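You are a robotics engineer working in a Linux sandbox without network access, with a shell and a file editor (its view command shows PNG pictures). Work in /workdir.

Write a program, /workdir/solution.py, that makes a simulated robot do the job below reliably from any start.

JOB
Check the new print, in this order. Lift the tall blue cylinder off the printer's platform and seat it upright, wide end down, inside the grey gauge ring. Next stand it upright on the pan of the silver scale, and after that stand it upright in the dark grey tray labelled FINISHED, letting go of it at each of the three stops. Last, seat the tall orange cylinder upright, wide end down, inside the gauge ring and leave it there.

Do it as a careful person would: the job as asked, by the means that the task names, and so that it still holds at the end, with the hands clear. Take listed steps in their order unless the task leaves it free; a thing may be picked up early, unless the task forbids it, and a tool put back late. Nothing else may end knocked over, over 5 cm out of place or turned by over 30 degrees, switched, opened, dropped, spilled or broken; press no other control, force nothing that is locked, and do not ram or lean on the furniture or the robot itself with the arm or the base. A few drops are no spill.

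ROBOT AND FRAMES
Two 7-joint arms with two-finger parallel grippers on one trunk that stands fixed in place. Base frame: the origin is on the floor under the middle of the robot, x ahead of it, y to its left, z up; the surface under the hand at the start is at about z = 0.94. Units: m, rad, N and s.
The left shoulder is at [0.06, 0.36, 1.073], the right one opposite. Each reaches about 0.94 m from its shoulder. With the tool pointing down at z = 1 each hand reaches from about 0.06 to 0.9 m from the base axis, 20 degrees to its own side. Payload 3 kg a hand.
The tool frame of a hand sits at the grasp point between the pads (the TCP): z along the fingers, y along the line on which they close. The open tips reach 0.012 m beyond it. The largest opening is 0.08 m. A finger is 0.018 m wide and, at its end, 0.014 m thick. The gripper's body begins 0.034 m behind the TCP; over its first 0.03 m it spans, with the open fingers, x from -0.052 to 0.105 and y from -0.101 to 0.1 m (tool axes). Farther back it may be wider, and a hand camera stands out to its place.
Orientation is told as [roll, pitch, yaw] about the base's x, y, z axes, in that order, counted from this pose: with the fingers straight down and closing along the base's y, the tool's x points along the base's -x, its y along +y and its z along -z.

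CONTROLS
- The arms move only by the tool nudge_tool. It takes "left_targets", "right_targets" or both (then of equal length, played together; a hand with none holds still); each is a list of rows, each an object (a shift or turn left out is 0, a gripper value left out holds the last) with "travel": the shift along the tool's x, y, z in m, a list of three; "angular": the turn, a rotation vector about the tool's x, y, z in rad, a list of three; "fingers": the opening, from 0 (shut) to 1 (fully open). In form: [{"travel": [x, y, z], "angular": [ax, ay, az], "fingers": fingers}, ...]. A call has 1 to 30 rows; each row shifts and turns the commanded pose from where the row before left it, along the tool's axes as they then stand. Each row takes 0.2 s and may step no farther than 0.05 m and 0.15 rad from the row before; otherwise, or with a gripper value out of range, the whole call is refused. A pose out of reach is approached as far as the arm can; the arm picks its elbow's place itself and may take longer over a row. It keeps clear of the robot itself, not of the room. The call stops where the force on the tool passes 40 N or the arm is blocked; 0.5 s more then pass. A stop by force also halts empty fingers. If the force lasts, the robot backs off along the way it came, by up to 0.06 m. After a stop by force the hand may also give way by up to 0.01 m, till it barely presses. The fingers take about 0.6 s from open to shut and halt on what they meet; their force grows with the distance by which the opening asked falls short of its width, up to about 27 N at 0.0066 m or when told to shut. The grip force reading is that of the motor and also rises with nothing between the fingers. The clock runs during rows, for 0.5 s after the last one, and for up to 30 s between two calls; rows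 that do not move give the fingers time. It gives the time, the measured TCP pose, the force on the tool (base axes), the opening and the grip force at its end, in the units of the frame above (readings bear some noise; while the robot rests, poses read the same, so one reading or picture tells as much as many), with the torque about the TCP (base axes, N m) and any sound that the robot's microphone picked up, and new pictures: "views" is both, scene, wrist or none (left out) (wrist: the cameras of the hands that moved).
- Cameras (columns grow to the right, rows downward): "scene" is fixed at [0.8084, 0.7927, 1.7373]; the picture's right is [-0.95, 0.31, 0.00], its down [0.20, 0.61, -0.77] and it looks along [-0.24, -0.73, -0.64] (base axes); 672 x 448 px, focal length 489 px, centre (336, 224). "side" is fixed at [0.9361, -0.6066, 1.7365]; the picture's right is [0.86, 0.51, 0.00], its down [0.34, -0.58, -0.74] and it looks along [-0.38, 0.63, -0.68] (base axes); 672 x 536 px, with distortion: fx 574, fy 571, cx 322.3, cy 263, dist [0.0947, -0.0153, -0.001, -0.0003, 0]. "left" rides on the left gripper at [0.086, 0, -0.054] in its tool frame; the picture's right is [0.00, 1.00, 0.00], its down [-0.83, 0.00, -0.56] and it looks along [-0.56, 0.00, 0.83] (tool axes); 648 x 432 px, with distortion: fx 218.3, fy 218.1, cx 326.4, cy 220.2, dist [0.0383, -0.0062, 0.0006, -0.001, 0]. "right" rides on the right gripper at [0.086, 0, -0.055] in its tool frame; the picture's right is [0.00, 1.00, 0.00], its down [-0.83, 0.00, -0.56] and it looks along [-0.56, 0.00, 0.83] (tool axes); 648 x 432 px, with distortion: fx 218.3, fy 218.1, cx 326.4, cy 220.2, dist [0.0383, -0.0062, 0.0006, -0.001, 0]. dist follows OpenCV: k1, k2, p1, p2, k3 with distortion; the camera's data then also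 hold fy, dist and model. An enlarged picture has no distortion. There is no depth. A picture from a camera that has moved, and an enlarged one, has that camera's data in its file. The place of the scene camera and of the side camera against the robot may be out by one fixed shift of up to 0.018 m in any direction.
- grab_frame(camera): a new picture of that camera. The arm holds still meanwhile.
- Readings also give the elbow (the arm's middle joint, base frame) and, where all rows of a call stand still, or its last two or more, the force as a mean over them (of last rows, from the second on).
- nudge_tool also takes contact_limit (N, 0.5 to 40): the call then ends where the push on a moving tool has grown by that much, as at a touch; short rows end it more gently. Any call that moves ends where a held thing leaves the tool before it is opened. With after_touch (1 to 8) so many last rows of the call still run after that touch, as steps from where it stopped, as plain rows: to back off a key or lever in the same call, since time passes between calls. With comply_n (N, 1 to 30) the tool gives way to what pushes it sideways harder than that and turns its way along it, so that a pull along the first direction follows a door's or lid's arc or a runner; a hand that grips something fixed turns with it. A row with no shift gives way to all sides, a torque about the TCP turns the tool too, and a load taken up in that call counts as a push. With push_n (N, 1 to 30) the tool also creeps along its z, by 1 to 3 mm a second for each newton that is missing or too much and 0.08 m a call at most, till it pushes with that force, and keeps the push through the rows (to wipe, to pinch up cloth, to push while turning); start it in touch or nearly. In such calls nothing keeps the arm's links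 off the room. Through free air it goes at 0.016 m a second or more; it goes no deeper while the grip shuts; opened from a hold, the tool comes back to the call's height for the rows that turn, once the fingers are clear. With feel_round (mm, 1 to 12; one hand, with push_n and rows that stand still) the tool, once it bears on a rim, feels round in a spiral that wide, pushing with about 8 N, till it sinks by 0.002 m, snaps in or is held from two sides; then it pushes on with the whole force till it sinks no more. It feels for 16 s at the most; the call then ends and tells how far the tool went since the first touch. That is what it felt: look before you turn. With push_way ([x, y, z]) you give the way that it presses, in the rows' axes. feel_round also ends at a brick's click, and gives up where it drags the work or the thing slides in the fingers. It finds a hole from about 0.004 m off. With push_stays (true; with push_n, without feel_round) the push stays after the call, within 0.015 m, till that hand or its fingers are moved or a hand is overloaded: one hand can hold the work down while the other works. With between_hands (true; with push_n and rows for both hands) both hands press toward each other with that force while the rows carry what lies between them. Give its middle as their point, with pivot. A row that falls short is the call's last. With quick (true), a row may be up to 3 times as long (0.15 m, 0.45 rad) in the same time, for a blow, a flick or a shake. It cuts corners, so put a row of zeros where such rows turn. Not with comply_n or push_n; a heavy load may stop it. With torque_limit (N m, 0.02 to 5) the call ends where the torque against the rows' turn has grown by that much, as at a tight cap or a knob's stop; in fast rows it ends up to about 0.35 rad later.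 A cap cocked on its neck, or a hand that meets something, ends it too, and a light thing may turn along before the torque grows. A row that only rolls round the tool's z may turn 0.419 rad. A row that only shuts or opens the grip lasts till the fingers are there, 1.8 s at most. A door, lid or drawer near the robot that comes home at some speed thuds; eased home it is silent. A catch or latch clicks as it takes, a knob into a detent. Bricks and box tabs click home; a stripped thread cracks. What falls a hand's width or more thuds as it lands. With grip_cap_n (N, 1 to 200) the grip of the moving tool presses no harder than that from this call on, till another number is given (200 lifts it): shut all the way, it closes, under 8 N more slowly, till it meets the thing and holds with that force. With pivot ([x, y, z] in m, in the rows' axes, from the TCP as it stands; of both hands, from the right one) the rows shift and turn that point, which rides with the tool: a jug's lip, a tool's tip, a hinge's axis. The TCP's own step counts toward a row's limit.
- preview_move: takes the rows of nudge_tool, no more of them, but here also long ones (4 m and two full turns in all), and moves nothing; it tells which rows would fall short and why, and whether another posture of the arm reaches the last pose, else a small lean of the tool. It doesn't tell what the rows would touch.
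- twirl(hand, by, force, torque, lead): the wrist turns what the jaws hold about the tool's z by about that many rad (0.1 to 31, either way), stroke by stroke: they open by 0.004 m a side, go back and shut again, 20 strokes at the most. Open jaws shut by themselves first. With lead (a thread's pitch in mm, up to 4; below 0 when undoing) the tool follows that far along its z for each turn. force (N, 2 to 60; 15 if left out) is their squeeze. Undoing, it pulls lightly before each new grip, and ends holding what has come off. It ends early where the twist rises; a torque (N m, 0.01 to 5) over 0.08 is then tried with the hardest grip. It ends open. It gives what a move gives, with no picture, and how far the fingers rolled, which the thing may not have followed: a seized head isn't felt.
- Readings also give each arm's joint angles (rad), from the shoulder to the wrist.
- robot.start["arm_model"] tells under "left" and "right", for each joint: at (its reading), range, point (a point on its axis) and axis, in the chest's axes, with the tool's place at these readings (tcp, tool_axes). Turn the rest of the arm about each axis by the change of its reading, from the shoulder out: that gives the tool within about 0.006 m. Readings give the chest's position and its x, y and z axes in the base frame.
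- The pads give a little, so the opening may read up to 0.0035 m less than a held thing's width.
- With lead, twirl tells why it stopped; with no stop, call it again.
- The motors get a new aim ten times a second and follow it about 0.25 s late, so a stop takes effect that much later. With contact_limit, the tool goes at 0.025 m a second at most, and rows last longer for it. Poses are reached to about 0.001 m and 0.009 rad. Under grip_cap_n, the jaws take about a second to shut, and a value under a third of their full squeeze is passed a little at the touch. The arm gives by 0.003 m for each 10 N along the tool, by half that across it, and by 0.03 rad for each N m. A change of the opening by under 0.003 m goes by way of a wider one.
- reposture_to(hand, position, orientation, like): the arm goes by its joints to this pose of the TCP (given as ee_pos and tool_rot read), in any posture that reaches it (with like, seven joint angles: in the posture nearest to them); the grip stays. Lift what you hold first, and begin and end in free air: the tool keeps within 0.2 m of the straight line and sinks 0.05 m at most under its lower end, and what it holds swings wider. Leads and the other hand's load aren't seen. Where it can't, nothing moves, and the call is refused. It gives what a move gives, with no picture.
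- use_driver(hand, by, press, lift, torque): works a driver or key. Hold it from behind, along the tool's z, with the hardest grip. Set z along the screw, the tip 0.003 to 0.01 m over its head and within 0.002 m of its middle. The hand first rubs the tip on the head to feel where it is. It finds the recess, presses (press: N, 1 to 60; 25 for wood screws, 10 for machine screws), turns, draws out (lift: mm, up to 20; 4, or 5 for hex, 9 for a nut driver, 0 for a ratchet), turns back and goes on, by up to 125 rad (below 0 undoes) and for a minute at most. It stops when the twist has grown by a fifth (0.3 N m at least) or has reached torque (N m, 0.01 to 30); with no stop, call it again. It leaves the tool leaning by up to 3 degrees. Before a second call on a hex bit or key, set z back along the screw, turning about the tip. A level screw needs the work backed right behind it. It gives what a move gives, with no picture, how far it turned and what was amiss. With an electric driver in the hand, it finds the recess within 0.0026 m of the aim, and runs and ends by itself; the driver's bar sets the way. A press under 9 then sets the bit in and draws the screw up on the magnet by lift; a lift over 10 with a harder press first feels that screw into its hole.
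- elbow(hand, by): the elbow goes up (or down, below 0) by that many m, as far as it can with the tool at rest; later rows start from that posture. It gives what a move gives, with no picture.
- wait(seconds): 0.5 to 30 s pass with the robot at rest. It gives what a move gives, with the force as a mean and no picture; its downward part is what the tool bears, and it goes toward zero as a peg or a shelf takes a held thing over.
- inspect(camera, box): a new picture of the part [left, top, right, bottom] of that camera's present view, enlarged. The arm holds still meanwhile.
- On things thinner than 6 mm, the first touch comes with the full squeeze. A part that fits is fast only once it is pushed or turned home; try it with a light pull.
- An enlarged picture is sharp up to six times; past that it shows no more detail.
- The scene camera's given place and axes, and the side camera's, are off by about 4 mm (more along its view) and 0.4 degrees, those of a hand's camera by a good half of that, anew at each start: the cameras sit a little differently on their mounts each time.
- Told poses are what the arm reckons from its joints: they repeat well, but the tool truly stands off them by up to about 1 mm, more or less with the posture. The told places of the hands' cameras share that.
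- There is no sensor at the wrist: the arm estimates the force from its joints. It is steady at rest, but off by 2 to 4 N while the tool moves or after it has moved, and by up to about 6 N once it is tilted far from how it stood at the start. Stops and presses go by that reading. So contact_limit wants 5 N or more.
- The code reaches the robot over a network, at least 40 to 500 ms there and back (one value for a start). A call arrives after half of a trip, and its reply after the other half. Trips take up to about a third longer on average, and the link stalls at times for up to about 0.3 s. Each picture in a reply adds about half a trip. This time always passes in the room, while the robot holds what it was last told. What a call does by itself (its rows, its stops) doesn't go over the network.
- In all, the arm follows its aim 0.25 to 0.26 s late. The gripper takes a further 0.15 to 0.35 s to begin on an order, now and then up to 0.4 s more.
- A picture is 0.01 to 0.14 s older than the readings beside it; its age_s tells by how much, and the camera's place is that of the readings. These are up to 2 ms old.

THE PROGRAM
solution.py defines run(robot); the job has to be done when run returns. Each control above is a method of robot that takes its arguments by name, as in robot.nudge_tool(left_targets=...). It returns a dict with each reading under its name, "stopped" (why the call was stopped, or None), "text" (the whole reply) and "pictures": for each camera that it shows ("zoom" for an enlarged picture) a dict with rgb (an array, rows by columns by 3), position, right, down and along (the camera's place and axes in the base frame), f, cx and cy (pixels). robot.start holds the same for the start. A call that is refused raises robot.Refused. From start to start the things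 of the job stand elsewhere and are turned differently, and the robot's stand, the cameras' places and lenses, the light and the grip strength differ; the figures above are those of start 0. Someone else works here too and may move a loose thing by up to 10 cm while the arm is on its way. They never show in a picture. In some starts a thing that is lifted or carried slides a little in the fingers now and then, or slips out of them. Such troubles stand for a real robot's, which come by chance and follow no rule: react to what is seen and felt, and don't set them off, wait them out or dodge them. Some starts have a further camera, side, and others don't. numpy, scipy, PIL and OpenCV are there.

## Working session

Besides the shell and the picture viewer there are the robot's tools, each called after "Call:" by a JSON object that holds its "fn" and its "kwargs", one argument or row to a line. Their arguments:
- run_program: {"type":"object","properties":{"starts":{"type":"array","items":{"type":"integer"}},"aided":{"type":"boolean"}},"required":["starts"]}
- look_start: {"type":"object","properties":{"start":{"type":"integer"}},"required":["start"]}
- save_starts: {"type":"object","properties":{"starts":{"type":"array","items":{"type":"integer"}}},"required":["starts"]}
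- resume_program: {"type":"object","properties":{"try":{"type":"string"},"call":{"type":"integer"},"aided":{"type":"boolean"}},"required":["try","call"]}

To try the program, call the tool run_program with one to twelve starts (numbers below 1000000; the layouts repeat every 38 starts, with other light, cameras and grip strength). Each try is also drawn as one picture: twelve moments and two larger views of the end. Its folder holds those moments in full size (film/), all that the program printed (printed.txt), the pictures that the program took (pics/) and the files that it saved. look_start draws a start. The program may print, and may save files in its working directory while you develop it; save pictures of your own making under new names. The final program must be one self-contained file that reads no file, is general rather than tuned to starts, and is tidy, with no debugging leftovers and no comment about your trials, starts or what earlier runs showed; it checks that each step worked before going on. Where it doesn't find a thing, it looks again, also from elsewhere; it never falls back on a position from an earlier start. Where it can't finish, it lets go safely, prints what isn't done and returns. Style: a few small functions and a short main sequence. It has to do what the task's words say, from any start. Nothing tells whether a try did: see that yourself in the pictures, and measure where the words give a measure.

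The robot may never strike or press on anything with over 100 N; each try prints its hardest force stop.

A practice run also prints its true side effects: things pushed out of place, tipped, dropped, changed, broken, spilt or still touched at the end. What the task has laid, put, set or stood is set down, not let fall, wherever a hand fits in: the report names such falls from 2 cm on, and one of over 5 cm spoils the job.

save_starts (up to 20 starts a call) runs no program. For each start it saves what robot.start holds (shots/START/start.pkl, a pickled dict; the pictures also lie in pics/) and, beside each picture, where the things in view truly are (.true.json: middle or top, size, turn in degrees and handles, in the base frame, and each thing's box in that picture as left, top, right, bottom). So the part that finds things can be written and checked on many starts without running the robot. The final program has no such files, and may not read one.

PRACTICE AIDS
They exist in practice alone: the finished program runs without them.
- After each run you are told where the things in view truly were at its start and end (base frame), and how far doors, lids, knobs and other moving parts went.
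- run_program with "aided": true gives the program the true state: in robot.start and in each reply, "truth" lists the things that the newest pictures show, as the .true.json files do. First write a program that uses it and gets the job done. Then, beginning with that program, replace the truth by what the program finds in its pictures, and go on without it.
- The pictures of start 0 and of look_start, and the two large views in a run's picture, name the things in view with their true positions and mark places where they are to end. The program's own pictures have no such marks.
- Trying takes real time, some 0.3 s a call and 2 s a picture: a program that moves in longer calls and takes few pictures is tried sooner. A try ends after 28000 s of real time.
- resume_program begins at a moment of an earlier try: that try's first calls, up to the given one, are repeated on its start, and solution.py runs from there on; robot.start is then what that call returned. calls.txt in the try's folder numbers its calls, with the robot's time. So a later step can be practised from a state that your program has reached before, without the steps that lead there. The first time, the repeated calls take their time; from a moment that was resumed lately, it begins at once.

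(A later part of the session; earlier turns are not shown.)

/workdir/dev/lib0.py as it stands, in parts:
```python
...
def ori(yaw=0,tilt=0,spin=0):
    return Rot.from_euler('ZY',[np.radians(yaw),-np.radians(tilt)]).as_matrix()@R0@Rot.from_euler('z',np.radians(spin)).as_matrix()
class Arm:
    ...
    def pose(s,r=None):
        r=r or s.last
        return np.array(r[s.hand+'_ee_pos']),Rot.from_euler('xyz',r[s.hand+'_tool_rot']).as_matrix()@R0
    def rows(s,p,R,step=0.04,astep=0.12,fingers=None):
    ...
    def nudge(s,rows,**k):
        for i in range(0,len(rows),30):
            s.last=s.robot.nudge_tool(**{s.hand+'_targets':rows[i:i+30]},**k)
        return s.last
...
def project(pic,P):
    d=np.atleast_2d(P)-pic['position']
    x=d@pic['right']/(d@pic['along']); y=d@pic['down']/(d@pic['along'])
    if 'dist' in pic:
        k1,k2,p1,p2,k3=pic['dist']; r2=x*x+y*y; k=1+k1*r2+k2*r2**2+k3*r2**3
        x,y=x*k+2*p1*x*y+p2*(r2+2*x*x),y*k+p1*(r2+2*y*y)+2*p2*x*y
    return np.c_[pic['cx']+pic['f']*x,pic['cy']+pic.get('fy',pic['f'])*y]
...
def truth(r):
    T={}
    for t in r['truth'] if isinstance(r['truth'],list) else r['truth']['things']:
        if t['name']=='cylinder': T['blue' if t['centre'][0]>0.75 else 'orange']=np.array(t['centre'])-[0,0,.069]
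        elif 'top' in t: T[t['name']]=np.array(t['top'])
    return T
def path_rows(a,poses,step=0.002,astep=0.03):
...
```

```bash
cd /workdir
cat > dev/e3.py <<'E'
def state(a):
    r=a.robot.grab_frame(camera='scene'); o={}
    for t in r['truth']:
        if t['name']=='cylinder' and abs(t['centre'][1]+.03)<.1: o['cyl']=(t['centre'],t['tilt'])
        if t['name']=='gauge ring' and 'top' in t: o['ring']=t['top']
    return o
def run(robot):
    a=Arm(robot,'right'); R=ori(10,52); e=np.array([np.cos(.1745),np.sin(.1745),0]); ez=np.array([0,0,1.]); side=np.cross(ez,e)
    def tool(c,along,depth,th):
        T=Rot.from_rotvec(side*np.radians(th)).as_matrix()
        L=c+e*(0.0315+along)+ez*(0.018-depth)
        foot=L-T@e*0.0315
        return foot+T@ez*0.1102,T@R
    for off in [(0,0),(0.002,0),(-0.002,0),(0,0.002),(0,-0.002),(0.003,0.002),(-0.003,-0.003),(0,0.004),(-0.004,0.001),(0.003,-0.004)]:
        s=state(a); print('=== off',off,s)
        c=np.array(s['ring'])+[off[0],off[1],0]; c[2]=0.946
        a.nudge(path_rows(a,[tool(c,-0.006,-0.008,12)],0.01,0.06))
        r=a.nudge(path_rows(a,[tool(c,-0.006,0.003,12),tool(c,0.003,0.003,12),tool(c,0.005,0.003,0),tool(c,0.005,0.021,0)],0.002,0.03),contact_limit=6)
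        print(r['right_ee_pos'],r['right_wrist_force'],r['time_s'],(r['stopped'] or '')[:20],state(a))
        p,Q=a.pose()
        a.nudge(path_rows(a,[(p*[1,1,0]+[0,0,1.085],Q)],0.005))
E
cat dev/lib0.py dev/e3.py > solution.py
```

```text
(no output)
```

Call:
{"fn": "resume_program", "kwargs": {
  "try": "runs/004_start0",
  "call": 16,
  "aided": true
}}

```text
start 0: the program ran to its end; ended at 129 s after 60 calls; force stops 0; side effects: gauge ring was pushed out of place; blue cylinder is still touched; picture: runs/007_start0/film.png
truly, at the start (base frame, m): cylinder middle [0.96, -0.217, 1.113], turned 90.0 degrees; gauge ring top [0.63, -0.03, 0.946], turned 90.0 degrees; bench scale pan top [0.512, -0.2, 0.958], turned 90.0 degrees; finished tray top [0.615, 0.298, 0.944], turned -113.0 degrees; cylinder middle [0.424, 0.256, 1.009], turned 110.0 degrees; finished tray middle [0.615, 0.298, 0.957], turned -113.0 degrees; bench scale middle [0.53, -0.2, 0.949], turned 90.0 degrees; bench scale tare button middle [0.616, -0.145, 0.959], slid to -0.0 (shut 0.0, open 0.002)
truly, at the end (base frame, m): cylinder middle [0.682, -0.013, 1.043], turned 92.0 degrees; gauge ring top [0.682, -0.012, 0.946], turned 86.0 degrees; bench scale pan top [0.512, -0.2, 0.958], turned 90.0 degrees; finished tray top [0.615, 0.298, 0.944], turned -113.0 degrees; cylinder middle [0.424, 0.256, 1.009], turned 110.0 degrees; gauge ring middle [0.682, -0.012, 0.952], turned 86.0 degrees; bench scale tare button middle [0.616, -0.145, 0.959], slid to -0.0 (shut 0.0, open 0.002); bench scale middle [0.53, -0.2, 0.949], turned 90.0 degrees; printer park key middle [0.981, -0.012, 1.078], slid to -0.0 (shut 0.0, open 0.003); printer heat key middle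 [0.981, -0.043, 1.078], slid to -0.0 (shut 0.0, open 0.003); printer home key middle [0.981, 0.019, 1.078], slid to -0.0 (shut 0.0, open 0.003); printer stop key middle [0.981, -0.038, 1.112], slid to -0.0 (shut 0.0, open 0.003); printer print key middle [0.981, 0.014, 1.112], slid to -0.0 (shut 0.0, open 0.003); printer power switch middle [0.979, 0.005, 1.009], turned to 12.0 degrees (shut -12.0, open 12.0); cube with shifted layers middle [0.781, 0.277, 0.952], turned 136.0 degrees; finished tray middle [0.615, 0.298, 0.957], turned -113.0 degrees
truly, parts that move: bench scale tare button slides from 0 (shut) to 2 (open) mm: -0 at the start, -0 to -0 on the way, -0 at the end; printer heat key slides from 0 (shut) to 3 (open) mm: -0 at the start, -0 to -0 on the way, -0 at the end; printer park key slides from 0 (shut) to 3 (open) mm: -0 at the start, -0 to -0 on the way, -0 at the end; printer stop key slides from 0 (shut) to 3 (open) mm: -0 at the start, -0 to -0 on the way, -0 at the end; printer home key slides from 0 (shut) to 3 (open) mm: -0 at the start, -0 to -0 on the way, -0 at the end; printer print key slides from 0 (shut) to 3 (open) mm: -0 at the start, -0 to -0 on the way, -0 at the end; printer power switch turns from -12 (shut) to 12 (open) degrees: 12 at the start, 12 to 12 on the way, 12 at the end
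=== off (0, 0) {'cyl': ([0.63, -0.029, 1.043], 0), 'ring': [0.63, -0.03, 0.946]}
[0.6346, -0.0292, 1.0566] [1.1, -0.5, -1.1] 27.3 stopped in row 2 (ri {'cyl': ([0.635, -0.029, 1.015], 0), 'ring': [0.635, -0.029, 0.946]}
=== off (0.002, 0) {'cyl': ([0.635, -0.029, 1.044], 0), 'ring': [0.635, -0.029, 0.946]}
[0.6421, -0.0277, 1.0565] [1.0, -1.0, -1.1] 38.7 stopped in row 2 (ri {'cyl': ([0.642, -0.027, 1.015], 0), 'ring': [0.642, -0.027, 0.946]}
=== off (-0.002, 0) {'cyl': ([0.642, -0.027, 1.043], 0), 'ring': [0.642, -0.027, 0.946]}
[0.6453, -0.0251, 1.0566] [0.0, -0.8, -1.2] 49.9 stopped in row 2 (ri {'cyl': ([0.645, -0.025, 1.015], 0), 'ring': [0.645, -0.025, 0.946]}
=== off (0, 0.002) {'cyl': ([0.646, -0.025, 1.043], 0), 'ring': [0.645, -0.025, 0.946]}
[0.6502, -0.0217, 1.0568] [0.4, 0.0, -0.1] 61.1 stopped in row 2 (ri {'cyl': ([0.65, -0.021, 1.015], 0), 'ring': [0.65, -0.021, 0.946]}
=== off (0, -0.002) {'cyl': ([0.651, -0.021, 1.043], 0), 'ring': [0.65, -0.021, 0.946]}
[0.6559, -0.0218, 1.0567] [0.9, -1.1, 4.5] 72.0  {'cyl': ([0.656, -0.021, 1.015], 0), 'ring': [0.656, -0.021, 0.946]}
=== off (0.003, 0.002) {'cyl': ([0.657, -0.021, 1.04], 0), 'ring': [0.656, -0.021, 0.946]}
[0.6643, -0.0184, 1.0566] [0.6, -1.2, 4.1] 82.8  {'cyl': ([0.665, -0.017, 1.015], 0), 'ring': [0.665, -0.017, 0.946]}
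=== off (-0.003, -0.003) {'cyl': ([0.665, -0.018, 1.04], 0), 'ring': [0.664, -0.017, 0.946]}
[0.6653, -0.0191, 1.0567] [0.6, -0.4, 0.2] 94.0 stopped in row 2 (ri {'cyl': ([0.666, -0.018, 1.015], 0), 'ring': [0.666, -0.018, 0.946]}
=== off (0, 0.004) {'cyl': ([0.666, -0.018, 1.044], 0), 'ring': [0.666, -0.018, 0.946]}
[0.6713, -0.014, 1.0566] [0.9, -1.4, -0.2] 105.1 stopped in row 2 (ri {'cyl': ([0.672, -0.013, 1.015], 0), 'ring': [0.672, -0.013, 0.946]}
=== off (-0.004, 0.001) {'cyl': ([0.672, -0.013, 1.043], 0), 'ring': [0.672, -0.013, 0.946]}
[0.6731, -0.0114, 1.0563] [0.1, -0.2, 4.2] 116.0  {'cyl': ([0.674, -0.011, 1.015], 0), 'ring': [0.673, -0.01, 0.946]}
=== off (0.003, -0.004) {'cyl': ([0.674, -0.01, 1.041], 0), 'ring': [0.673, -0.01, 0.946]}
[0.6808, -0.0133, 1.0566] [1.6, -0.5, 0.3] 127.1 stopped in row 2 (ri {'cyl': ([0.681, -0.012, 1.015], 0), 'ring': [0.682, -0.012, 0.946]}
```

```bash
cd /workdir
cat > dev/e4.py <<'E'
import pickle
def run(robot):
    T=truth(robot.start); data=[]
    def shot(a,name,c,half):
        r=robot.grab_frame(camera=a.hand); pic=r['pictures'][a.hand]
        pts=np.array(c)+np.array([[i,j,k] for i in(-1,1) for j in(-1,1) for k in(-1,1)])*half
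        uv=project(pic,pts); h,w=pic['rgb'].shape[:2]
        box=[int(max(0,uv[:,0].min())),int(max(0,uv[:,1].min())),int(min(w,uv[:,0].max())),int(min(h,uv[:,1].max()))]
        rz=robot.inspect(camera=a.hand,box=box)
        data.append(dict(name=name,hand=a.hand,wide=pic,zoom=rz['pictures']['zoom'],tool=a.pose(r),truth=r['truth']))
    a=Arm(robot,'right'); ring=T['gauge ring']; b=T['blue']; o=T['orange']
    for yaw,tilt,off in [(0,0,(0,0,.2)),(70,0,(0,0,.2)),(-50,0,(0,0,.2)),(30,0,(0,-.06,.17)),(20,25,(0,0,.2)),(20,45,(-.04,-.08,.16))]:
        a.nudge(a.rows(ring+off,ori(yaw,tilt))); shot(a,'ring',ring+[0,0,.01],np.array([.055,.055,.015]))
    for yaw,tilt,back,up in [(8,52,.14,0),(8,52,.08,0),(-10,55,.14,0),(30,55,.14,0),(8,45,.14,0.03),(8,60,.16,0)]:
        R=ori(yaw,tilt); a.nudge(a.rows(b+[0,0,.11+up]-R[:,2]*back,R)); shot(a,'blue',b+[0,0,.07],np.array([.035,.035,.075]))
    a.nudge(a.rows([.4,-.4,1.35],ori(0,0)))
    a=Arm(robot,'left')
    for yaw,tilt,back in [(0,0,.12),(0,0,.06),(-70,0,.08),(60,0,.08),(-30,25,.1)]:
        R=ori(yaw,tilt); a.nudge(a.rows(o+[0,0,.113]-R[:,2]*back,R)); shot(a,'orange',o+[0,0,.07],np.array([.035,.035,.075]))
    for yaw,tilt,off in [(0,0,(0,0,.2)),(-70,0,(0,0,.2)),(50,0,(0,0,.2)),(-35,25,(0,0,.2))]:
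        a.nudge(a.rows(ring+off,ori(yaw,tilt))); shot(a,'ring',ring+[0,0,.01],np.array([.055,.055,.015]))
    pickle.dump(data,open('views.pkl','wb'))
    r=robot.preview_move(left_targets=[{'travel':[-0.6,0,0]},{'travel':[0.3,0,0]}]); print({k:v for k,v in r.items() if k not in('truth',)})
    r=robot.preview_move(left_targets=[{'travel':[0,0,-0.05]}]); print({k:v for k,v in r.items() if k not in('truth',)})
E
cat dev/lib0.py dev/e4.py > solution.py
```

```text
(no output)
```

Call:
{"fn": "run_program", "kwargs": {
  "starts": [0,2,9],
  "aided": true
}}

```text
start 0: the program crashed; ended at 3 s after 3 calls; force stops 0; side effects: none; picture: runs/008_start0/film.png
truly, at the start (base frame, m): cylinder middle [0.96, -0.217, 1.113], turned 90.0 degrees; gauge ring top [0.63, -0.03, 0.946], turned 90.0 degrees; bench scale pan top [0.512, -0.2, 0.958], turned 90.0 degrees; finished tray top [0.615, 0.298, 0.944], turned -113.0 degrees; cylinder middle [0.424, 0.256, 1.009], turned 110.0 degrees; finished tray middle [0.615, 0.298, 0.957], turned -113.0 degrees; bench scale middle [0.53, -0.2, 0.949], turned 90.0 degrees; bench scale tare button middle [0.616, -0.145, 0.959], slid to -0.0 (shut 0.0, open 0.002)
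truly, at the end (base frame, m): cylinder middle [0.96, -0.217, 1.113], turned 90.0 degrees; gauge ring top [0.63, -0.03, 0.946], turned 90.0 degrees; bench scale pan top [0.512, -0.2, 0.958], turned 90.0 degrees; finished tray top [0.615, 0.298, 0.944], turned -113.0 degrees; cylinder middle [0.424, 0.256, 1.009], turned 110.0 degrees; gauge ring middle [0.63, -0.03, 0.952], turned 90.0 degrees; bench scale tare button middle [0.616, -0.145, 0.959], slid to -0.0 (shut 0.0, open 0.002); bench scale middle [0.53, -0.2, 0.949], turned 90.0 degrees; printer stop key middle [0.981, -0.038, 1.112], slid to -0.0 (shut 0.0, open 0.003); printer print key middle [0.981, 0.014, 1.112], slid to -0.0 (shut 0.0, open 0.003); printer heat key middle [0.981, -0.043, 1.078], slid to -0.0 (shut 0.0, open 0.003); printer park key middle [0.981, -0.012, 1.078], slid to -0.0 (shut 0.0, open 0.003); printer home key middle [0.981, 0.019, 1.078], slid to -0.0 (shut 0.0, open 0.003); printer power switch middle [0.979, 0.005, 1.009], turned to 12.0 degrees (shut -12.0, open 12.0); finished tray middle [0.615, 0.298, 0.957], turned -113.0 degrees; cube with shifted layers middle [0.781, 0.277, 0.952], turned 136.0 degrees
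truly, parts that move: bench scale tare button slides from 0 (shut) to 2 (open) mm: -0 at the start, -0 to -0 on the way, -0 at the end; printer stop key slides from 0 (shut) to 3 (open) mm: -0 at the start, -0 to -0 on the way, -0 at the end; printer print key slides from 0 (shut) to 3 (open) mm: -0 at the start, -0 to -0 on the way, -0 at the end; printer heat key slides from 0 (shut) to 3 (open) mm: -0 at the start, -0 to -0 on the way, -0 at the end; printer park key slides from 0 (shut) to 3 (open) mm: -0 at the start, -0 to -0 on the way, -0 at the end; printer home key slides from 0 (shut) to 3 (open) mm: -0 at the start, -0 to -0 on the way, -0 at the end; printer power switch turns from -12 (shut) to 12 (open) degrees: 12 at the start, 12 to 12 on the way, 12 at the end
Traceback (most recent call last):
  File "solution.py", line 78, in run
    a.nudge(a.rows(ring+off,ori(yaw,tilt))); shot(a,'ring',ring+[0,0,.01],np.array([.055,.055,.015]))
                                             ~~~~^^^^^^^^^^^^^^^^^^^^^^^^^^^^^^^^^^^^^^^^^^^^^^^^^^^^
  File "solution.py", line 75, in shot
    data.append(dict(name=name,hand=a.hand,wide=pic,zoom=rz['pictures']['zoom'],tool=a.pose(r),truth=r['truth']))
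                                                                                     ~~~~~~^^^
  File "solution.py", line 12, in pose
    return np.array(r[s.hand+'_ee_pos']),Rot.from_euler('xyz',r[s.hand+'_tool_rot']).as_matrix()@R0
                    ~^^^^^^^^^^^^^^^^^^
KeyError: 'right_ee_pos'

start 2: the program crashed; ended at 4 s after 3 calls; force stops 0; side effects: none; picture: runs/008_start2/film.png
truly, at the start (base frame, m): cylinder middle [0.91, -0.167, 1.113], turned 90.0 degrees; gauge ring top [0.58, 0.02, 0.946], turned 90.0 degrees; bench scale pan top [0.462, -0.15, 0.958], turned 90.0 degrees; finished tray top [0.609, 0.179, 0.944], turned 164.0 degrees; cylinder middle [0.281, 0.198, 1.009], turned 115.0 degrees; bench scale middle [0.48, -0.15, 0.949], turned 90.0 degrees; bench scale tare button middle [0.566, -0.095, 0.959], slid to -0.0 (shut 0.0, open 0.002); finished tray middle [0.609, 0.179, 0.957], turned 164.0 degrees
truly, at the end (base frame, m): cylinder middle [0.91, -0.167, 1.113], turned 90.0 degrees; gauge ring top [0.58, 0.02, 0.946], turned 90.0 degrees; bench scale pan top [0.462, -0.15, 0.958], turned 90.0 degrees; finished tray top [0.609, 0.179, 0.944], turned 164.0 degrees; cylinder middle [0.281, 0.198, 1.009], turned 115.0 degrees; gauge ring middle [0.58, 0.02, 0.952], turned 90.0 degrees; bench scale tare button middle [0.566, -0.095, 0.959], slid to -0.0 (shut 0.0, open 0.002); finished tray middle [0.609, 0.179, 0.957], turned 164.0 degrees; bench scale middle [0.48, -0.15, 0.949], turned 90.0 degrees; printer stop key middle [0.931, 0.012, 1.112], slid to -0.0 (shut 0.0, open 0.003); printer print key middle [0.931, 0.064, 1.112], slid to -0.0 (shut 0.0, open 0.003); printer heat key middle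 [0.931, 0.007, 1.078], slid to -0.0 (shut 0.0, open 0.003); printer park key middle [0.931, 0.038, 1.078], slid to -0.0 (shut 0.0, open 0.003); printer home key middle [0.931, 0.069, 1.078], slid to -0.0 (shut 0.0, open 0.003); printer power switch middle [0.929, 0.055, 1.009], turned to 12.0 degrees (shut -12.0, open 12.0); cube with shifted layers middle [0.731, 0.327, 0.952], turned 136.0 degrees
truly, parts that move: bench scale tare button slides from 0 (shut) to 2 (open) mm: -0 at the start, -0 to -0 on the way, -0 at the end; printer stop key slides from 0 (shut) to 3 (open) mm: -0 at the start, -0 to -0 on the way, -0 at the end; printer print key slides from 0 (shut) to 3 (open) mm: -0 at the start, -0 to -0 on the way, -0 at the end; printer heat key slides from 0 (shut) to 3 (open) mm: -0 at the start, -0 to -0 on the way, -0 at the end; printer park key slides from 0 (shut) to 3 (open) mm: -0 at the start, -0 to -0 on the way, -0 at the end; printer home key slides from 0 (shut) to 3 (open) mm: -0 at the start, -0 to -0 on the way, -0 at the end; printer power switch turns from -12 (shut) to 12 (open) degrees: 12 at the start, 12 to 12 on the way, 12 at the end
Traceback (most recent call last):
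  File "solution.py", line 78, in run
    a.nudge(a.rows(ring+off,ori(yaw,tilt))); shot(a,'ring',ring+[0,0,.01],np.array([.055,.055,.015]))
                                             ~~~~^^^^^^^^^^^^^^^^^^^^^^^^^^^^^^^^^^^^^^^^^^^^^^^^^^^^
  File "solution.py", line 75, in shot
    data.append(dict(name=name,hand=a.hand,wide=pic,zoom=rz['pictures']['zoom'],tool=a.pose(r),truth=r['truth']))
                                                                                     ~~~~~~^^^
  File "solution.py", line 12, in pose
    return np.array(r[s.hand+'_ee_pos']),Rot.from_euler('xyz',r[s.hand+'_tool_rot']).as_matrix()@R0
                    ~^^^^^^^^^^^^^^^^^^
KeyError: 'right_ee_pos'

start 9: the program crashed; ended at 3 s after 3 calls; force stops 0; side effects: none; picture: runs/008_start9/film.png
truly, at the start (base frame, m): cylinder middle [0.86, -0.217, 1.113], turned 90.0 degrees; gauge ring top [0.53, -0.03, 0.946], turned 90.0 degrees; bench scale pan top [0.412, -0.2, 0.958], turned 90.0 degrees; finished tray top [0.547, 0.264, 0.944], turned 101.0 degrees; cylinder middle [0.374, 0.208, 1.009], turned -131.0 degrees; bench scale tare button middle [0.516, -0.145, 0.959], slid to -0.0 (shut 0.0, open 0.002); finished tray middle [0.547, 0.264, 0.957], turned 101.0 degrees; bench scale middle [0.43, -0.2, 0.949], turned 90.0 degrees; gauge ring middle [0.53, -0.03, 0.952], turned 90.0 degrees; cube with shifted layers middle [0.681, 0.277, 0.952], turned 136.0 degrees; filament feed lever middle [0.935, -0.196, 1.361], turned to -0.0 degrees (shut 0.0, open 60.0); end of the filament strand middle [0.935, -0.163, 1.38], turned 90.0 degrees; glue stick cap middle [0.79, 0.285, 1.022], turned -100.0 degrees; print head middle [0.954, -0.173, 1.289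], slid to -0.0 (shut -0.005, open 0.125); print platform middle [0.86, -0.217, 1.036], slid to 0.0 (shut 0.0, open 0.16); printer stop key middle [0.881, -0.038, 1.112], slid to -0.0 (shut 0.0, open 0.003)
truly, at the end (base frame, m): cylinder middle [0.86, -0.217, 1.113], turned 90.0 degrees; gauge ring top [0.53, -0.03, 0.946], turned 90.0 degrees; bench scale pan top [0.412, -0.2, 0.958], turned 90.0 degrees; finished tray top [0.547, 0.264, 0.944], turned 101.0 degrees; cylinder middle [0.374, 0.208, 1.009], turned -131.0 degrees; gauge ring middle [0.53, -0.03, 0.952], turned 90.0 degrees; bench scale tare button middle [0.516, -0.145, 0.959], slid to -0.0 (shut 0.0, open 0.002); bench scale middle [0.43, -0.2, 0.949], turned 90.0 degrees; printer stop key middle [0.881, -0.038, 1.112], slid to -0.0 (shut 0.0, open 0.003); finished tray middle [0.547, 0.264, 0.957], turned 101.0 degrees; printer print key middle [0.881, 0.014, 1.112], slid to -0.0 (shut 0.0, open 0.003); printer heat key middle [0.881, -0.043, 1.078], slid to -0.0 (shut 0.0, open 0.003); printer park key middle [0.881, -0.012, 1.078], slid to -0.0 (shut 0.0, open 0.003); printer home key middle [0.881, 0.019, 1.078], slid to -0.0 (shut 0.0, open 0.003); printer power switch middle [0.879, 0.005, 1.009], turned to 12.0 degrees (shut -12.0, open 12.0); cube with shifted layers middle [0.681, 0.277, 0.952], turned 136.0 degrees
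truly, parts that move: bench scale tare button slides from 0 (shut) to 2 (open) mm: -0 at the start, -0 to -0 on the way, -0 at the end; filament feed lever turns from 0 (shut) to 60 (open) degrees: -0 at the start, -0 to -0 on the way, -0 at the end; print head slides from -5 (shut) to 125 (open) mm: -0 at the start, -0 to -0 on the way, -0 at the end; print platform slides from 0 (shut) to 160 (open) mm: 0 at the start, 0 to 0 on the way, 0 at the end; printer stop key slides from 0 (shut) to 3 (open) mm: -0 at the start, -0 to -0 on the way, -0 at the end; printer print key slides from 0 (shut) to 3 (open) mm: -0 at the start, -0 to -0 on the way, -0 at the end; printer heat key slides from 0 (shut) to 3 (open) mm: -0 at the start, -0 to -0 on the way, -0 at the end; printer park key slides from 0 (shut) to 3 (open) mm: -0 at the start, -0 to -0 on the way, -0 at the end
Traceback (most recent call last):
  File "solution.py", line 78, in run
    a.nudge(a.rows(ring+off,ori(yaw,tilt))); shot(a,'ring',ring+[0,0,.01],np.array([.055,.055,.015]))
                                             ~~~~^^^^^^^^^^^^^^^^^^^^^^^^^^^^^^^^^^^^^^^^^^^^^^^^^^^^
  File "solution.py", line 75, in shot
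    data.append(dict(name=name,hand=a.hand,wide=pic,zoom=rz['pictures']['zoom'],tool=a.pose(r),truth=r['truth']))
                                                                                     ~~~~~~^^^
  File "solution.py", line 12, in pose
    return np.array(r[s.hand+'_ee_pos']),Rot.from_euler('xyz',r[s.hand+'_tool_rot']).as_matrix()@R0
                    ~^^^^^^^^^^^^^^^^^^
KeyError: 'right_ee_pos'
```

```bash
cd /workdir; sed -i 's/tool=a.pose(r)/tool=a.pose()/' dev/e4.py; cat dev/lib0.py dev/e4.py > solution.py
```

```text
(no output)
```

Call:
{"fn": "run_program", "kwargs": {
  "starts": [0,9],
  "aided": true
}}

```text
start 0: the program ran to its end; ended at 60 s after 66 calls; force stops 0; side effects: none; picture: runs/009_start0/film.png
truly, at the start (base frame, m): cylinder middle [0.96, -0.217, 1.113], turned 90.0 degrees; gauge ring top [0.63, -0.03, 0.946], turned 90.0 degrees; bench scale pan top [0.512, -0.2, 0.958], turned 90.0 degrees; finished tray top [0.615, 0.298, 0.944], turned -113.0 degrees; cylinder middle [0.424, 0.256, 1.009], turned 110.0 degrees; finished tray middle [0.615, 0.298, 0.957], turned -113.0 degrees; bench scale middle [0.53, -0.2, 0.949], turned 90.0 degrees; bench scale tare button middle [0.616, -0.145, 0.959], slid to -0.0 (shut 0.0, open 0.002)
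truly, at the end (base frame, m): cylinder middle [0.96, -0.217, 1.113], turned 90.0 degrees; gauge ring top [0.63, -0.03, 0.946], turned 90.0 degrees; bench scale pan top [0.512, -0.2, 0.958], turned 90.0 degrees; finished tray top [0.615, 0.298, 0.944], turned -113.0 degrees; cylinder middle [0.424, 0.256, 1.009], turned 110.0 degrees; gauge ring middle [0.63, -0.03, 0.952], turned 90.0 degrees; bench scale tare button middle [0.616, -0.145, 0.959], slid to -0.0 (shut 0.0, open 0.002); bench scale middle [0.53, -0.2, 0.949], turned 90.0 degrees; printer stop key middle [0.981, -0.038, 1.112], slid to -0.0 (shut 0.0, open 0.003); printer print key middle [0.981, 0.014, 1.112], slid to -0.0 (shut 0.0, open 0.003); printer heat key middle [0.981, -0.043, 1.078], slid to -0.0 (shut 0.0, open 0.003); printer park key middle [0.981, -0.012, 1.078], slid to -0.0 (shut 0.0, open 0.003); printer home key middle [0.981, 0.019, 1.078], slid to -0.0 (shut 0.0, open 0.003); printer power switch middle [0.979, 0.005, 1.009], turned to 12.0 degrees (shut -12.0, open 12.0); finished tray middle [0.615, 0.298, 0.957], turned -113.0 degrees; cube with shifted layers middle [0.781, 0.277, 0.952], turned 136.0 degrees
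truly, parts that move: bench scale tare button slides from 0 (shut) to 2 (open) mm: -0 at the start, -0 to -0 on the way, -0 at the end; printer stop key slides from 0 (shut) to 3 (open) mm: -0 at the start, -0 to -0 on the way, -0 at the end; printer print key slides from 0 (shut) to 3 (open) mm: -0 at the start, -0 to -0 on the way, -0 at the end; printer heat key slides from 0 (shut) to 3 (open) mm: -0 at the start, -0 to -0 on the way, -0 at the end; printer park key slides from 0 (shut) to 3 (open) mm: -0 at the start, -0 to -0 on the way, -0 at the end; printer home key slides from 0 (shut) to 3 (open) mm: -0 at the start, -0 to -0 on the way, -0 at the end; printer power switch turns from -12 (shut) to 12 (open) degrees: 12 at the start, 12 to 12 on the way, 12 at the end; print platform slides from 0 (shut) to 160 (open) mm: 0 at the start, 0 to 0 on the way, 0 at the end
{'stopped': None, 'text': 'left hand would fall short: row 1, 2 (row 1: the arm is stretched; short by 0.451 m and 0.0 rad; no clear posture reaches the last pose from here)', 'left hand would fall short': 'row 1, 2 (row 1: the arm is stretched; short by 0.451 m and 0.0 rad; no clear posture reaches the last pose from here)', 'pictures': {}}
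{'stopped': None, 'text': 'every row is in reach', 'every row is in reach': '', 'pictures': {}}

start 9: the program ran to its end; ended at 64 s after 66 calls; force stops 0; side effects: none; picture: runs/009_start9/film.png
truly, at the start (base frame, m): cylinder middle [0.86, -0.217, 1.113], turned 90.0 degrees; gauge ring top [0.53, -0.03, 0.946], turned 90.0 degrees; bench scale pan top [0.412, -0.2, 0.958], turned 90.0 degrees; finished tray top [0.547, 0.264, 0.944], turned 101.0 degrees; cylinder middle [0.374, 0.208, 1.009], turned -131.0 degrees; bench scale tare button middle [0.516, -0.145, 0.959], slid to -0.0 (shut 0.0, open 0.002); finished tray middle [0.547, 0.264, 0.957], turned 101.0 degrees; bench scale middle [0.43, -0.2, 0.949], turned 90.0 degrees; gauge ring middle [0.53, -0.03, 0.952], turned 90.0 degrees; cube with shifted layers middle [0.681, 0.277, 0.952], turned 136.0 degrees; filament feed lever middle [0.935, -0.196, 1.361], turned to -0.0 degrees (shut 0.0, open 60.0); end of the filament strand middle [0.935, -0.163, 1.38], turned 90.0 degrees; glue stick cap middle [0.79, 0.285, 1.022], turned -100.0 degrees; print head middle [0.954, -0.173, 1.289], slid to -0.0 (shut -0.005, open 0.125); print platform middle [0.86, -0.217, 1.036], slid to 0.0 (shut 0.0, open 0.16); printer stop key middle [0.881, -0.038, 1.112], slid to -0.0 (shut 0.0, open 0.003)
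truly, at the end (base frame, m): cylinder middle [0.86, -0.217, 1.113], turned 90.0 degrees; gauge ring top [0.53, -0.03, 0.946], turned 90.0 degrees; bench scale pan top [0.412, -0.2, 0.958], turned 90.0 degrees; finished tray top [0.547, 0.264, 0.944], turned 101.0 degrees; cylinder middle [0.374, 0.208, 1.009], turned -131.0 degrees; gauge ring middle [0.53, -0.03, 0.952], turned 90.0 degrees; bench scale tare button middle [0.516, -0.145, 0.959], slid to -0.0 (shut 0.0, open 0.002); bench scale middle [0.43, -0.2, 0.949], turned 90.0 degrees; printer stop key middle [0.881, -0.038, 1.112], slid to -0.0 (shut 0.0, open 0.003); finished tray middle [0.547, 0.264, 0.957], turned 101.0 degrees; printer print key middle [0.881, 0.014, 1.112], slid to -0.0 (shut 0.0, open 0.003); printer heat key middle [0.881, -0.043, 1.078], slid to -0.0 (shut 0.0, open 0.003); printer park key middle [0.881, -0.012, 1.078], slid to -0.0 (shut 0.0, open 0.003); printer home key middle [0.881, 0.019, 1.078], slid to -0.0 (shut 0.0, open 0.003); printer power switch middle [0.879, 0.005, 1.009], turned to 12.0 degrees (shut -12.0, open 12.0); cube with shifted layers middle [0.681, 0.277, 0.952], turned 136.0 degrees
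truly, parts that move: bench scale tare button slides from 0 (shut) to 2 (open) mm: -0 at the start, -0 to -0 on the way, -0 at the end; filament feed lever turns from 0 (shut) to 60 (open) degrees: -0 at the start, -0 to -0 on the way, -0 at the end; print head slides from -5 (shut) to 125 (open) mm: -0 at the start, -0 to -0 on the way, -0 at the end; print platform slides from 0 (shut) to 160 (open) mm: 0 at the start, 0 to 0 on the way, 0 at the end; printer stop key slides from 0 (shut) to 3 (open) mm: -0 at the start, -0 to -0 on the way, -0 at the end; printer print key slides from 0 (shut) to 3 (open) mm: -0 at the start, -0 to -0 on the way, -0 at the end; printer heat key slides from 0 (shut) to 3 (open) mm: -0 at the start, -0 to -0 on the way, -0 at the end; printer park key slides from 0 (shut) to 3 (open) mm: -0 at the start, -0 to -0 on the way, -0 at the end
{'stopped': None, 'text': 'left hand would fall short: row 1, 2 (row 1: the arm is stretched; short by 0.377 m and 0.0 rad; no clear posture reaches the last pose from here)', 'left hand would fall short': 'row 1, 2 (row 1: the arm is stretched; short by 0.377 m and 0.0 rad; no clear posture reaches the last pose from here)', 'pictures': {}}
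{'stopped': None, 'text': 'every row is in reach', 'every row is in reach': '', 'pictures': {}}
```

```bash
cd /workdir; ls runs/009_start0 runs/009_start9; cat > colstat.py <<'E'
import pickle,json,numpy as np,cv2
for s in range(28):
    d=pickle.load(open(f'shots/{s}/start.pkl','rb')); out=[]
    for cam in ('left','right'):
        rgb=d['pictures'][cam]['rgb']; hsv=cv2.cvtColor(rgb,cv2.COLOR_RGB2HSV)
        T=json.load(open(f'shots/{s}/pics/000_{cam}.true.json'))['things']
        for t in T:
            if 'box' not in t: continue
            l,tp,r,b=t['box']; sub=hsv[max(tp,0):b,max(l,0):r].reshape(-1,3).astype(int)
            if t['name']=='cylinder' and t['centre'][0]>.75 and cam=='right': m=(sub[:,0]>85)&(sub[:,0]<125)&(sub[:,1]>60); n='B'
            elif t['name']=='cylinder' and t['centre'][0]<.75 and cam=='left': m=(sub[:,0]<25)&(sub[:,1]>130); n='O'
            elif t['name']=='finished tray' and cam=='left': m=(sub[:,0]>70)&(sub[:,0]<135); n='T'
            else: continue
            if m.sum()>20: out.append(n+' H%d-%d S%d-%d-%d V%d-%d'%(*np.percentile(sub[m,0],[5,95]),*np.percentile(sub[m,1],[10,50,95]),*np.percentile(sub[m,2],[5,95])))
        if cam=='left': out.append('tab '+str(np.median(hsv[20:200,200:450].reshape(-1,3),0)))
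    print(s,' | '.join(sorted(out)))
E
python3 colstat.py
python3 - <<'E'
import pickle,cv2,numpy as np
D=pickle.load(open('/workdir/runs/009_start9/views.pkl','rb'))
ims=[cv2.resize(d['zoom']['rgb'][...,::-1],(324,218),interpolation=cv2.INTER_AREA) for d in D]
while len(ims)%6: ims.append(ims[0]*0)
cv2.imwrite('/workdir/mine/m.png',np.vstack([np.hstack(ims[i:i+6]) for i in range(0,len(ims),6)]))
E
```

```text
runs/009_start0:
calls.txt
film
film.png
pics
printed.txt
solution.py
views.pkl

runs/009_start9:
calls.txt
film
film.png
pics
printed.txt
solution.py
views.pkl
0 B H99-103 S106-154-182 V67-150 | O H10-13 S139-201-226 V158-255 | T H72-99 S6-11-38 V43-126 | tab [ 16.  63. 217.]
1 B H101-105 S112-161-188 V52-122 | O H9-12 S144-206-236 V137-232 | T H93-104 S25-35-65 V37-102 | tab [ 18.  45. 167.]
2 B H100-104 S106-157-186 V81-165 | O H10-12 S151-213-223 V143-214 | T H98-107 S18-25-53 V55-138 | tab [ 17.  35. 204.]
3 B H98-101 S104-142-174 V51-106 | O H8-11 S173-223-255 V81-203 | T H90-105 S16-23-46 V51-122 | tab [ 16.  46. 198.]
4 B H100-103 S114-161-194 V47-137 | T H90-108 S19-28-58 V38-109 | tab [ 17.  44. 207.]
5 B H101-105 S119-166-194 V64-144 | O H9-11 S173-220-230 V152-204 | T H98-111 S22-31-59 V48-131 | tab [ 16.  39. 195.]
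6 B H100-104 S116-166-197 V49-119 | O H8-11 S184-226-247 V70-159 | T H98-102 S45-52-85 V35-107 | tab [ 21.  33. 155.]
7 B H95-102 S104-152-199 V33-110 | O H10-12 S147-205-235 V147-243 | T H75-98 S8-12-34 V37-105 | tab [ 17.  64. 188.]
8 B H98-101 S107-153-182 V64-150 | O H10-13 S175-220-233 V138-197 | T H90-100 S23-31-60 V40-116 | tab [ 21.  40. 175.]
9 B H101-105 S118-164-190 V70-141 | O H9-12 S156-199-223 V142-217 | T H96-104 S34-42-76 V42-114 | tab [ 19.  38. 169.]
10 O H9-11 S151-211-232 V126-223 | T H94-108 S17-26-45 V50-115 | tab [ 16.  47. 185.]
11 B H100-104 S114-163-198 V53-114 | O H9-13 S159-217-230 V159-224 | T H85-110 S11-18-47 V36-106 | tab [ 16.  52. 191.]
12 B H100-104 S114-155-186 V56-144 | O H10-13 S153-188-213 V127-217 | tab [ 21.  29. 182.]
13 B H99-102 S114-155-195 V68-132 | O H9-12 S153-211-241 V149-250 | T H90-105 S9-14-44 V46-118 | tab [ 15.  57. 196.]
14 B H101-105 S113-159-188 V71-170 | T H98-106 S29-35-66 V64-147 | tab [ 19.  29. 214.]
15 B H100-104 S114-166-193 V70-147 | O H9-12 S181-219-232 V149-227 | T H99-104 S30-36-60 V60-127 | tab [ 16.  39. 204.]
16 B H99-102 S110-147-191 V72-152 | O H12-14 S162-194-221 V190-248 | T H92-101 S50-60-88 V49-139 | tab [ 49.  15. 227.]
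17 B H99-102 S119-163-188 V63-119 | T H84-102 S20-30-66 V39-110 | tab [ 21.  46. 152.]
18 B H100-103 S109-153-186 V76-137 | O H10-13 S154-191-212 V183-251 | T H97-103 S29-36-61 V52-131 | tab [ 18.  43. 199.]
19 B H98-101 S110-151-180 V57-121 | O H9-12 S164-218-238 V131-215 | T H75-102 S8-14-38 V33-108 | tab [ 17.  47. 203.]
20 B H99-102 S107-147-188 V56-114 | T H78-110 S6-11-40 V48-135 | tab [ 16.  57. 213.]
21 B H100-103 S102-158-194 V67-150 | O H10-12 S163-201-223 V154-206 | T H97-106 S39-48-88 V66-162 | tab [ 25.  16. 210.]
22 B H101-105 S109-166-195 V48-107 | O H9-11 S170-215-242 V141-206 | T H90-110 S22-33-66 V33-102 | tab [ 17.  47. 168.]
23 B H99-103 S108-162-185 V67-136 | O H10-13 S178-210-233 V161-230 | T H90-104 S21-29-67 V47-140 | tab [ 20.  37. 186.]
24 B H98-102 S114-152-180 V61-117 | O H9-11 S161-216-234 V138-240 | tab [ 16.  64. 207.]
25 B H100-103 S107-152-179 V74-135 | T H85-107 S10-16-46 V54-137 | tab [ 17.  51. 208.]
26 B H99-103 S117-169-213 V49-135 | T H90-98 S23-30-57 V49-124 | tab [ 19.  44. 195.]
27 B H101-105 S125-168-195 V44-126 | O H9-11 S159-213-238 V120-200 | T H100-105 S34-45-71 V39-103 | tab [ 16.  43. 167.]
```

View /workdir/mine/m.png

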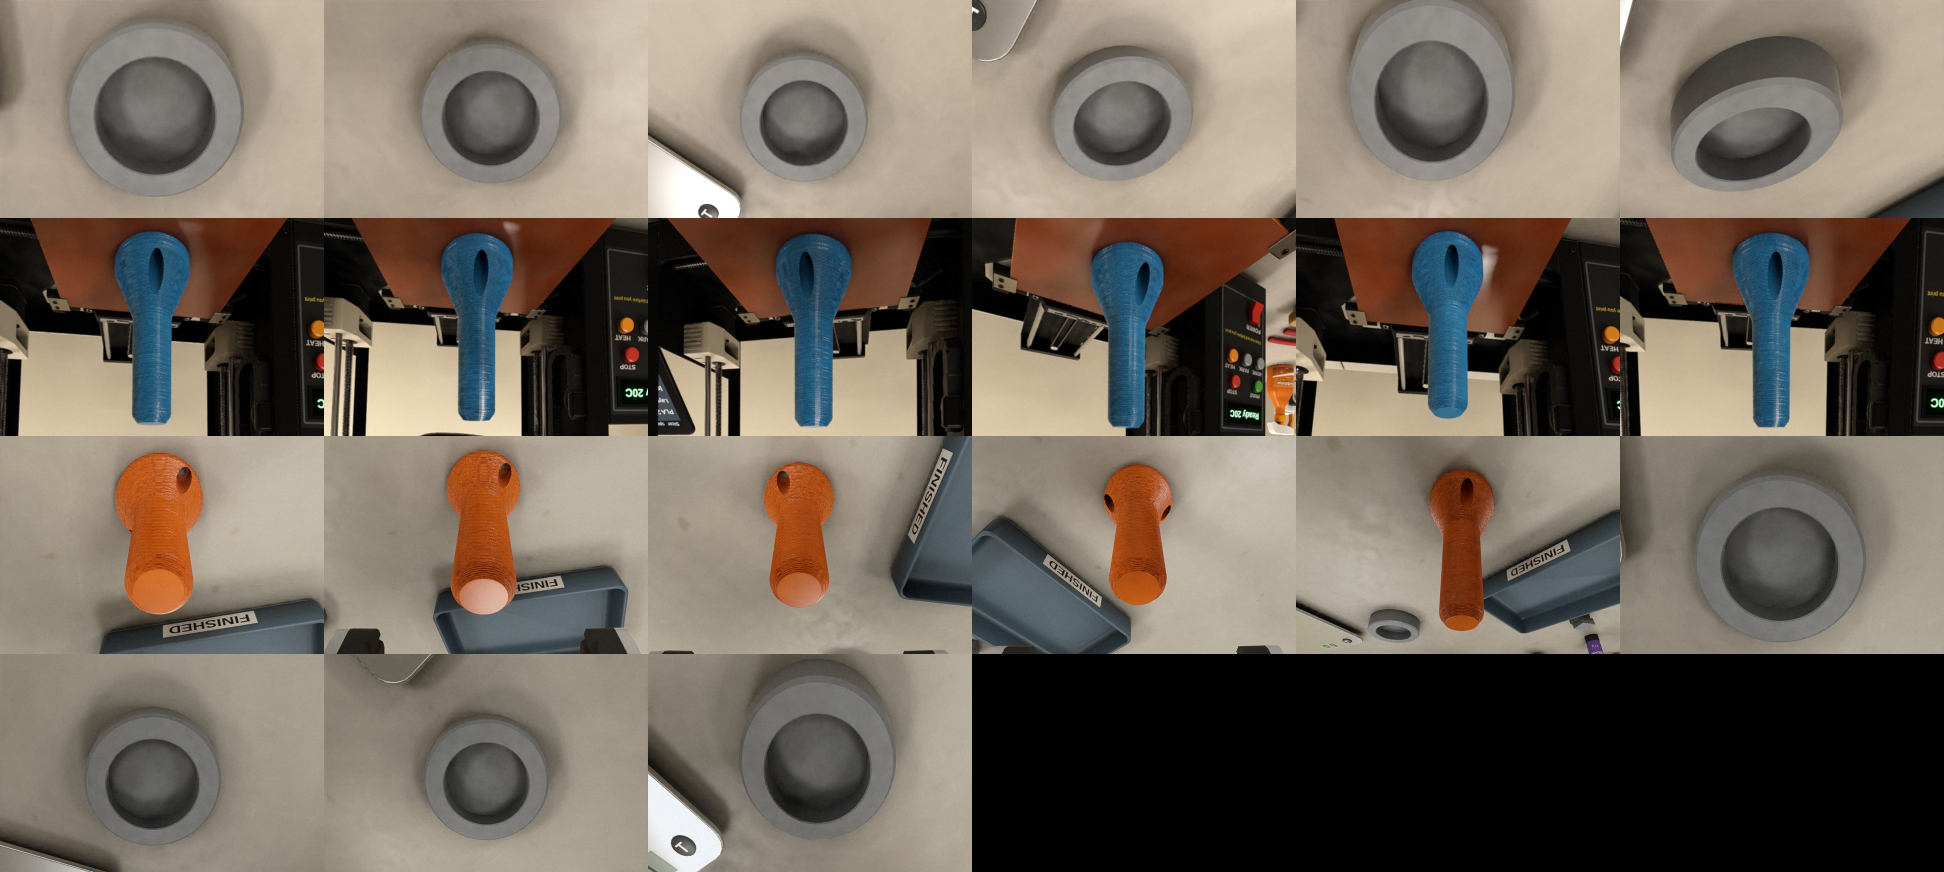

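```bash
cd /workdir; cat > calib.py <<'E'
import pickle,cv2,numpy as np,sys
sys.path.insert(0,'dev')
from lib0 import project,truth
from scipy.optimize import least_squares
from scipy.ndimage import map_coordinates
from scipy.spatial.transform import Rotation as Rot
np.set_printoptions(precision=2,suppress=True,linewidth=150)
def mask(rgb,c):
    hsv=cv2.cvtColor(cv2.GaussianBlur(rgb,(0,0),1),cv2.COLOR_RGB2HSV)
    lo,hi={'blue':((90,105,25),(112,255,255)),'orange':((4,135,45),(18,255,255))}[c]
    return cv2.inRange(hsv,lo,hi)
def snap(rgb,pts,nrm,reach):
    s=np.arange(-reach,reach+.01,.25); q=pts[:,None]+s[None,:,None]*nrm[:,None]
    im=cv2.GaussianBlur(rgb.astype(np.float32),(0,0),1)
    prof=np.stack([map_coordinates(im[...,k],[q[...,1],q[...,0]],order=3,mode='nearest') for k in range(3)],-1)
    g=np.linalg.norm(np.gradient(prof,axis=1),axis=2)
    return q[np.arange(len(q)),g.argmax(1)]
def edges(rgb,c):
    m=mask(rgb,c); cs,_=cv2.findContours(m,cv2.RETR_EXTERNAL,cv2.CHAIN_APPROX_NONE)
    k=max(cs,key=cv2.contourArea)[:,0].astype(float); t=np.roll(k,-4,0)-np.roll(k,4,0); n=t[:,::-1]*[1,-1]; n/=np.linalg.norm(n,axis=1)[:,None]+1e-9
    return snap(rgb,k[::3],n[::3],3)
A=np.linspace(0,2*np.pi,72,endpoint=False)
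def outside(pic,foot,parts,pts):
    out=[]
    for part in parts:
        P=np.vstack([np.c_[r*np.cos(A),r*np.sin(A),A*0+h] for r,h in part])+foot
        uv=project(pic,P); H=uv[cv2.convexHull(uv.astype(np.float32),returnPoints=False)[:,0]]
        t=np.roll(H,-1,0)-H; n=t[:,::-1]*[1,-1]/np.linalg.norm(t,axis=1)[:,None]
        out.append((pts@n.T-(H*n).sum(1)).max(1))
    return np.min(out,0)
def shifted(d,m):
    p,R=d['tool']; pic=dict(d['zoom']); Q=R@Rot.from_rotvec(m[3:]*1e-3).as_matrix()@R.T
    pic['position']=pic['position']+R@m[:3]*1e-3
    for k in('right','down','along'): pic[k]=Q@pic[k]
    return pic
def circle(pic,c,r): return project(pic,c+np.c_[r*np.cos(A),r*np.sin(A),A*0])
def onplane(pic,uv,z):
    d=(uv[:,:1]-pic['cx'])/pic['f']*pic['right']+(uv[:,1:]-pic['cy'])/pic['f']*pic['down']+pic['along']
    return pic['position']+d*((z-pic['position'][2])/d[:,2:])
if __name__=='__main__':
  for run,ring,blue,orange in[('009_start0',(.63,-.03,.964),(.96,-.217,1.044),(.424,.256,.94)),('009_start9',(.53,-.03,.964),(.86,-.217,1.044),(.374,.208,.94))]:
    D=pickle.load(open(f'runs/{run}/views.pkl','rb')); ring=np.array(ring)
    for d in D:
        if d['name']!='ring': d['e']=edges(d['zoom']['rgb'],d['name'])
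    def parts(s): s=s*1e-3; return [[(s[0],0),(s[0],s[1]),(s[2],s[3])],[(s[2],s[3]),(s[2],s[4]),(s[5],s[6])]]
    x=np.r_[31.5,8,16.5,50,132,12,138,32.3,46.6,np.zeros(21)]
    def res(x):
        o=[x[9:21]/np.tile([3,3,3,4,4,4],2)*.3,x[21:]/1.]
        for d in D:
            pic=shifted(d,x[9:15] if d['hand']=='right' else x[15:21])
            if d['name']=='ring':
                c=ring+x[21:24]*1e-3
                for e,r in zip(d['e'],x[7:9]): o.append((np.linalg.norm(onplane(pic,e,c[2])-c,axis=1)*1e3-r)*3)
            else: o.append(outside(pic,np.array(blue)+x[24:27]*1e-3 if d['name']=='blue' else np.array(orange)+x[27:30]*1e-3,parts(x),d['e']))
        return np.concatenate(o)
    for reach in (20,8,4):
        for d in D:
            if d['name']=='ring':
                pic=shifted(d,x[9:15] if d['hand']=='right' else x[15:21]); d['e']=[]
                for r in x[7:9]*1e-3:
                    a=circle(pic,ring+x[21:24]*1e-3,r); t=np.roll(a,-1,0)-np.roll(a,1,0); n=t[:,::-1]*[1,-1]/np.linalg.norm(t,axis=1)[:,None]
                    d['e'].append(snap(pic['rgb'],a,n,reach))
        r=least_squares(res,x,loss='cauchy',f_scale=reach/4,diff_step=None,max_nfev=25); x=r.x
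    print(run,'shape',x[:7],'ring r',x[7:9],'\n  mounts',x[9:15],x[15:21],'\n  things',x[21:],'med res',np.median(abs(r.fun)))
E
python3 calib.py
```

```text
009_start0 shape [ 31.74  10.93  16.14  48.73 131.89  12.18 138.21] ring r [32.15 45.63] 
  mounts [-0.17  2.31 -1.07  5.93 -3.13  3.9 ] [ 2.43 -0.45  0.41 -1.88 -0.82  2.96] 
  things [-0.45 -0.68 -1.52 -1.24 -1.6  -0.96 -0.58 -0.42  0.61] med res 0.7755170456812266
009_start9 shape [ 31.47  11.51  15.92  48.85 131.7   12.61 137.35] ring r [31.85 45.42] 
  mounts [-1.58  3.21  0.71 -0.64  0.01  0.82] [ 3.45  0.34 -3.25 -4.08  8.62 -2.5 ] 
  things [ 0.02 -0.83 -0.54 -0.47 -0.5   0.1  -0.01 -0.46  0.57] med res 0.6918368386386078
```

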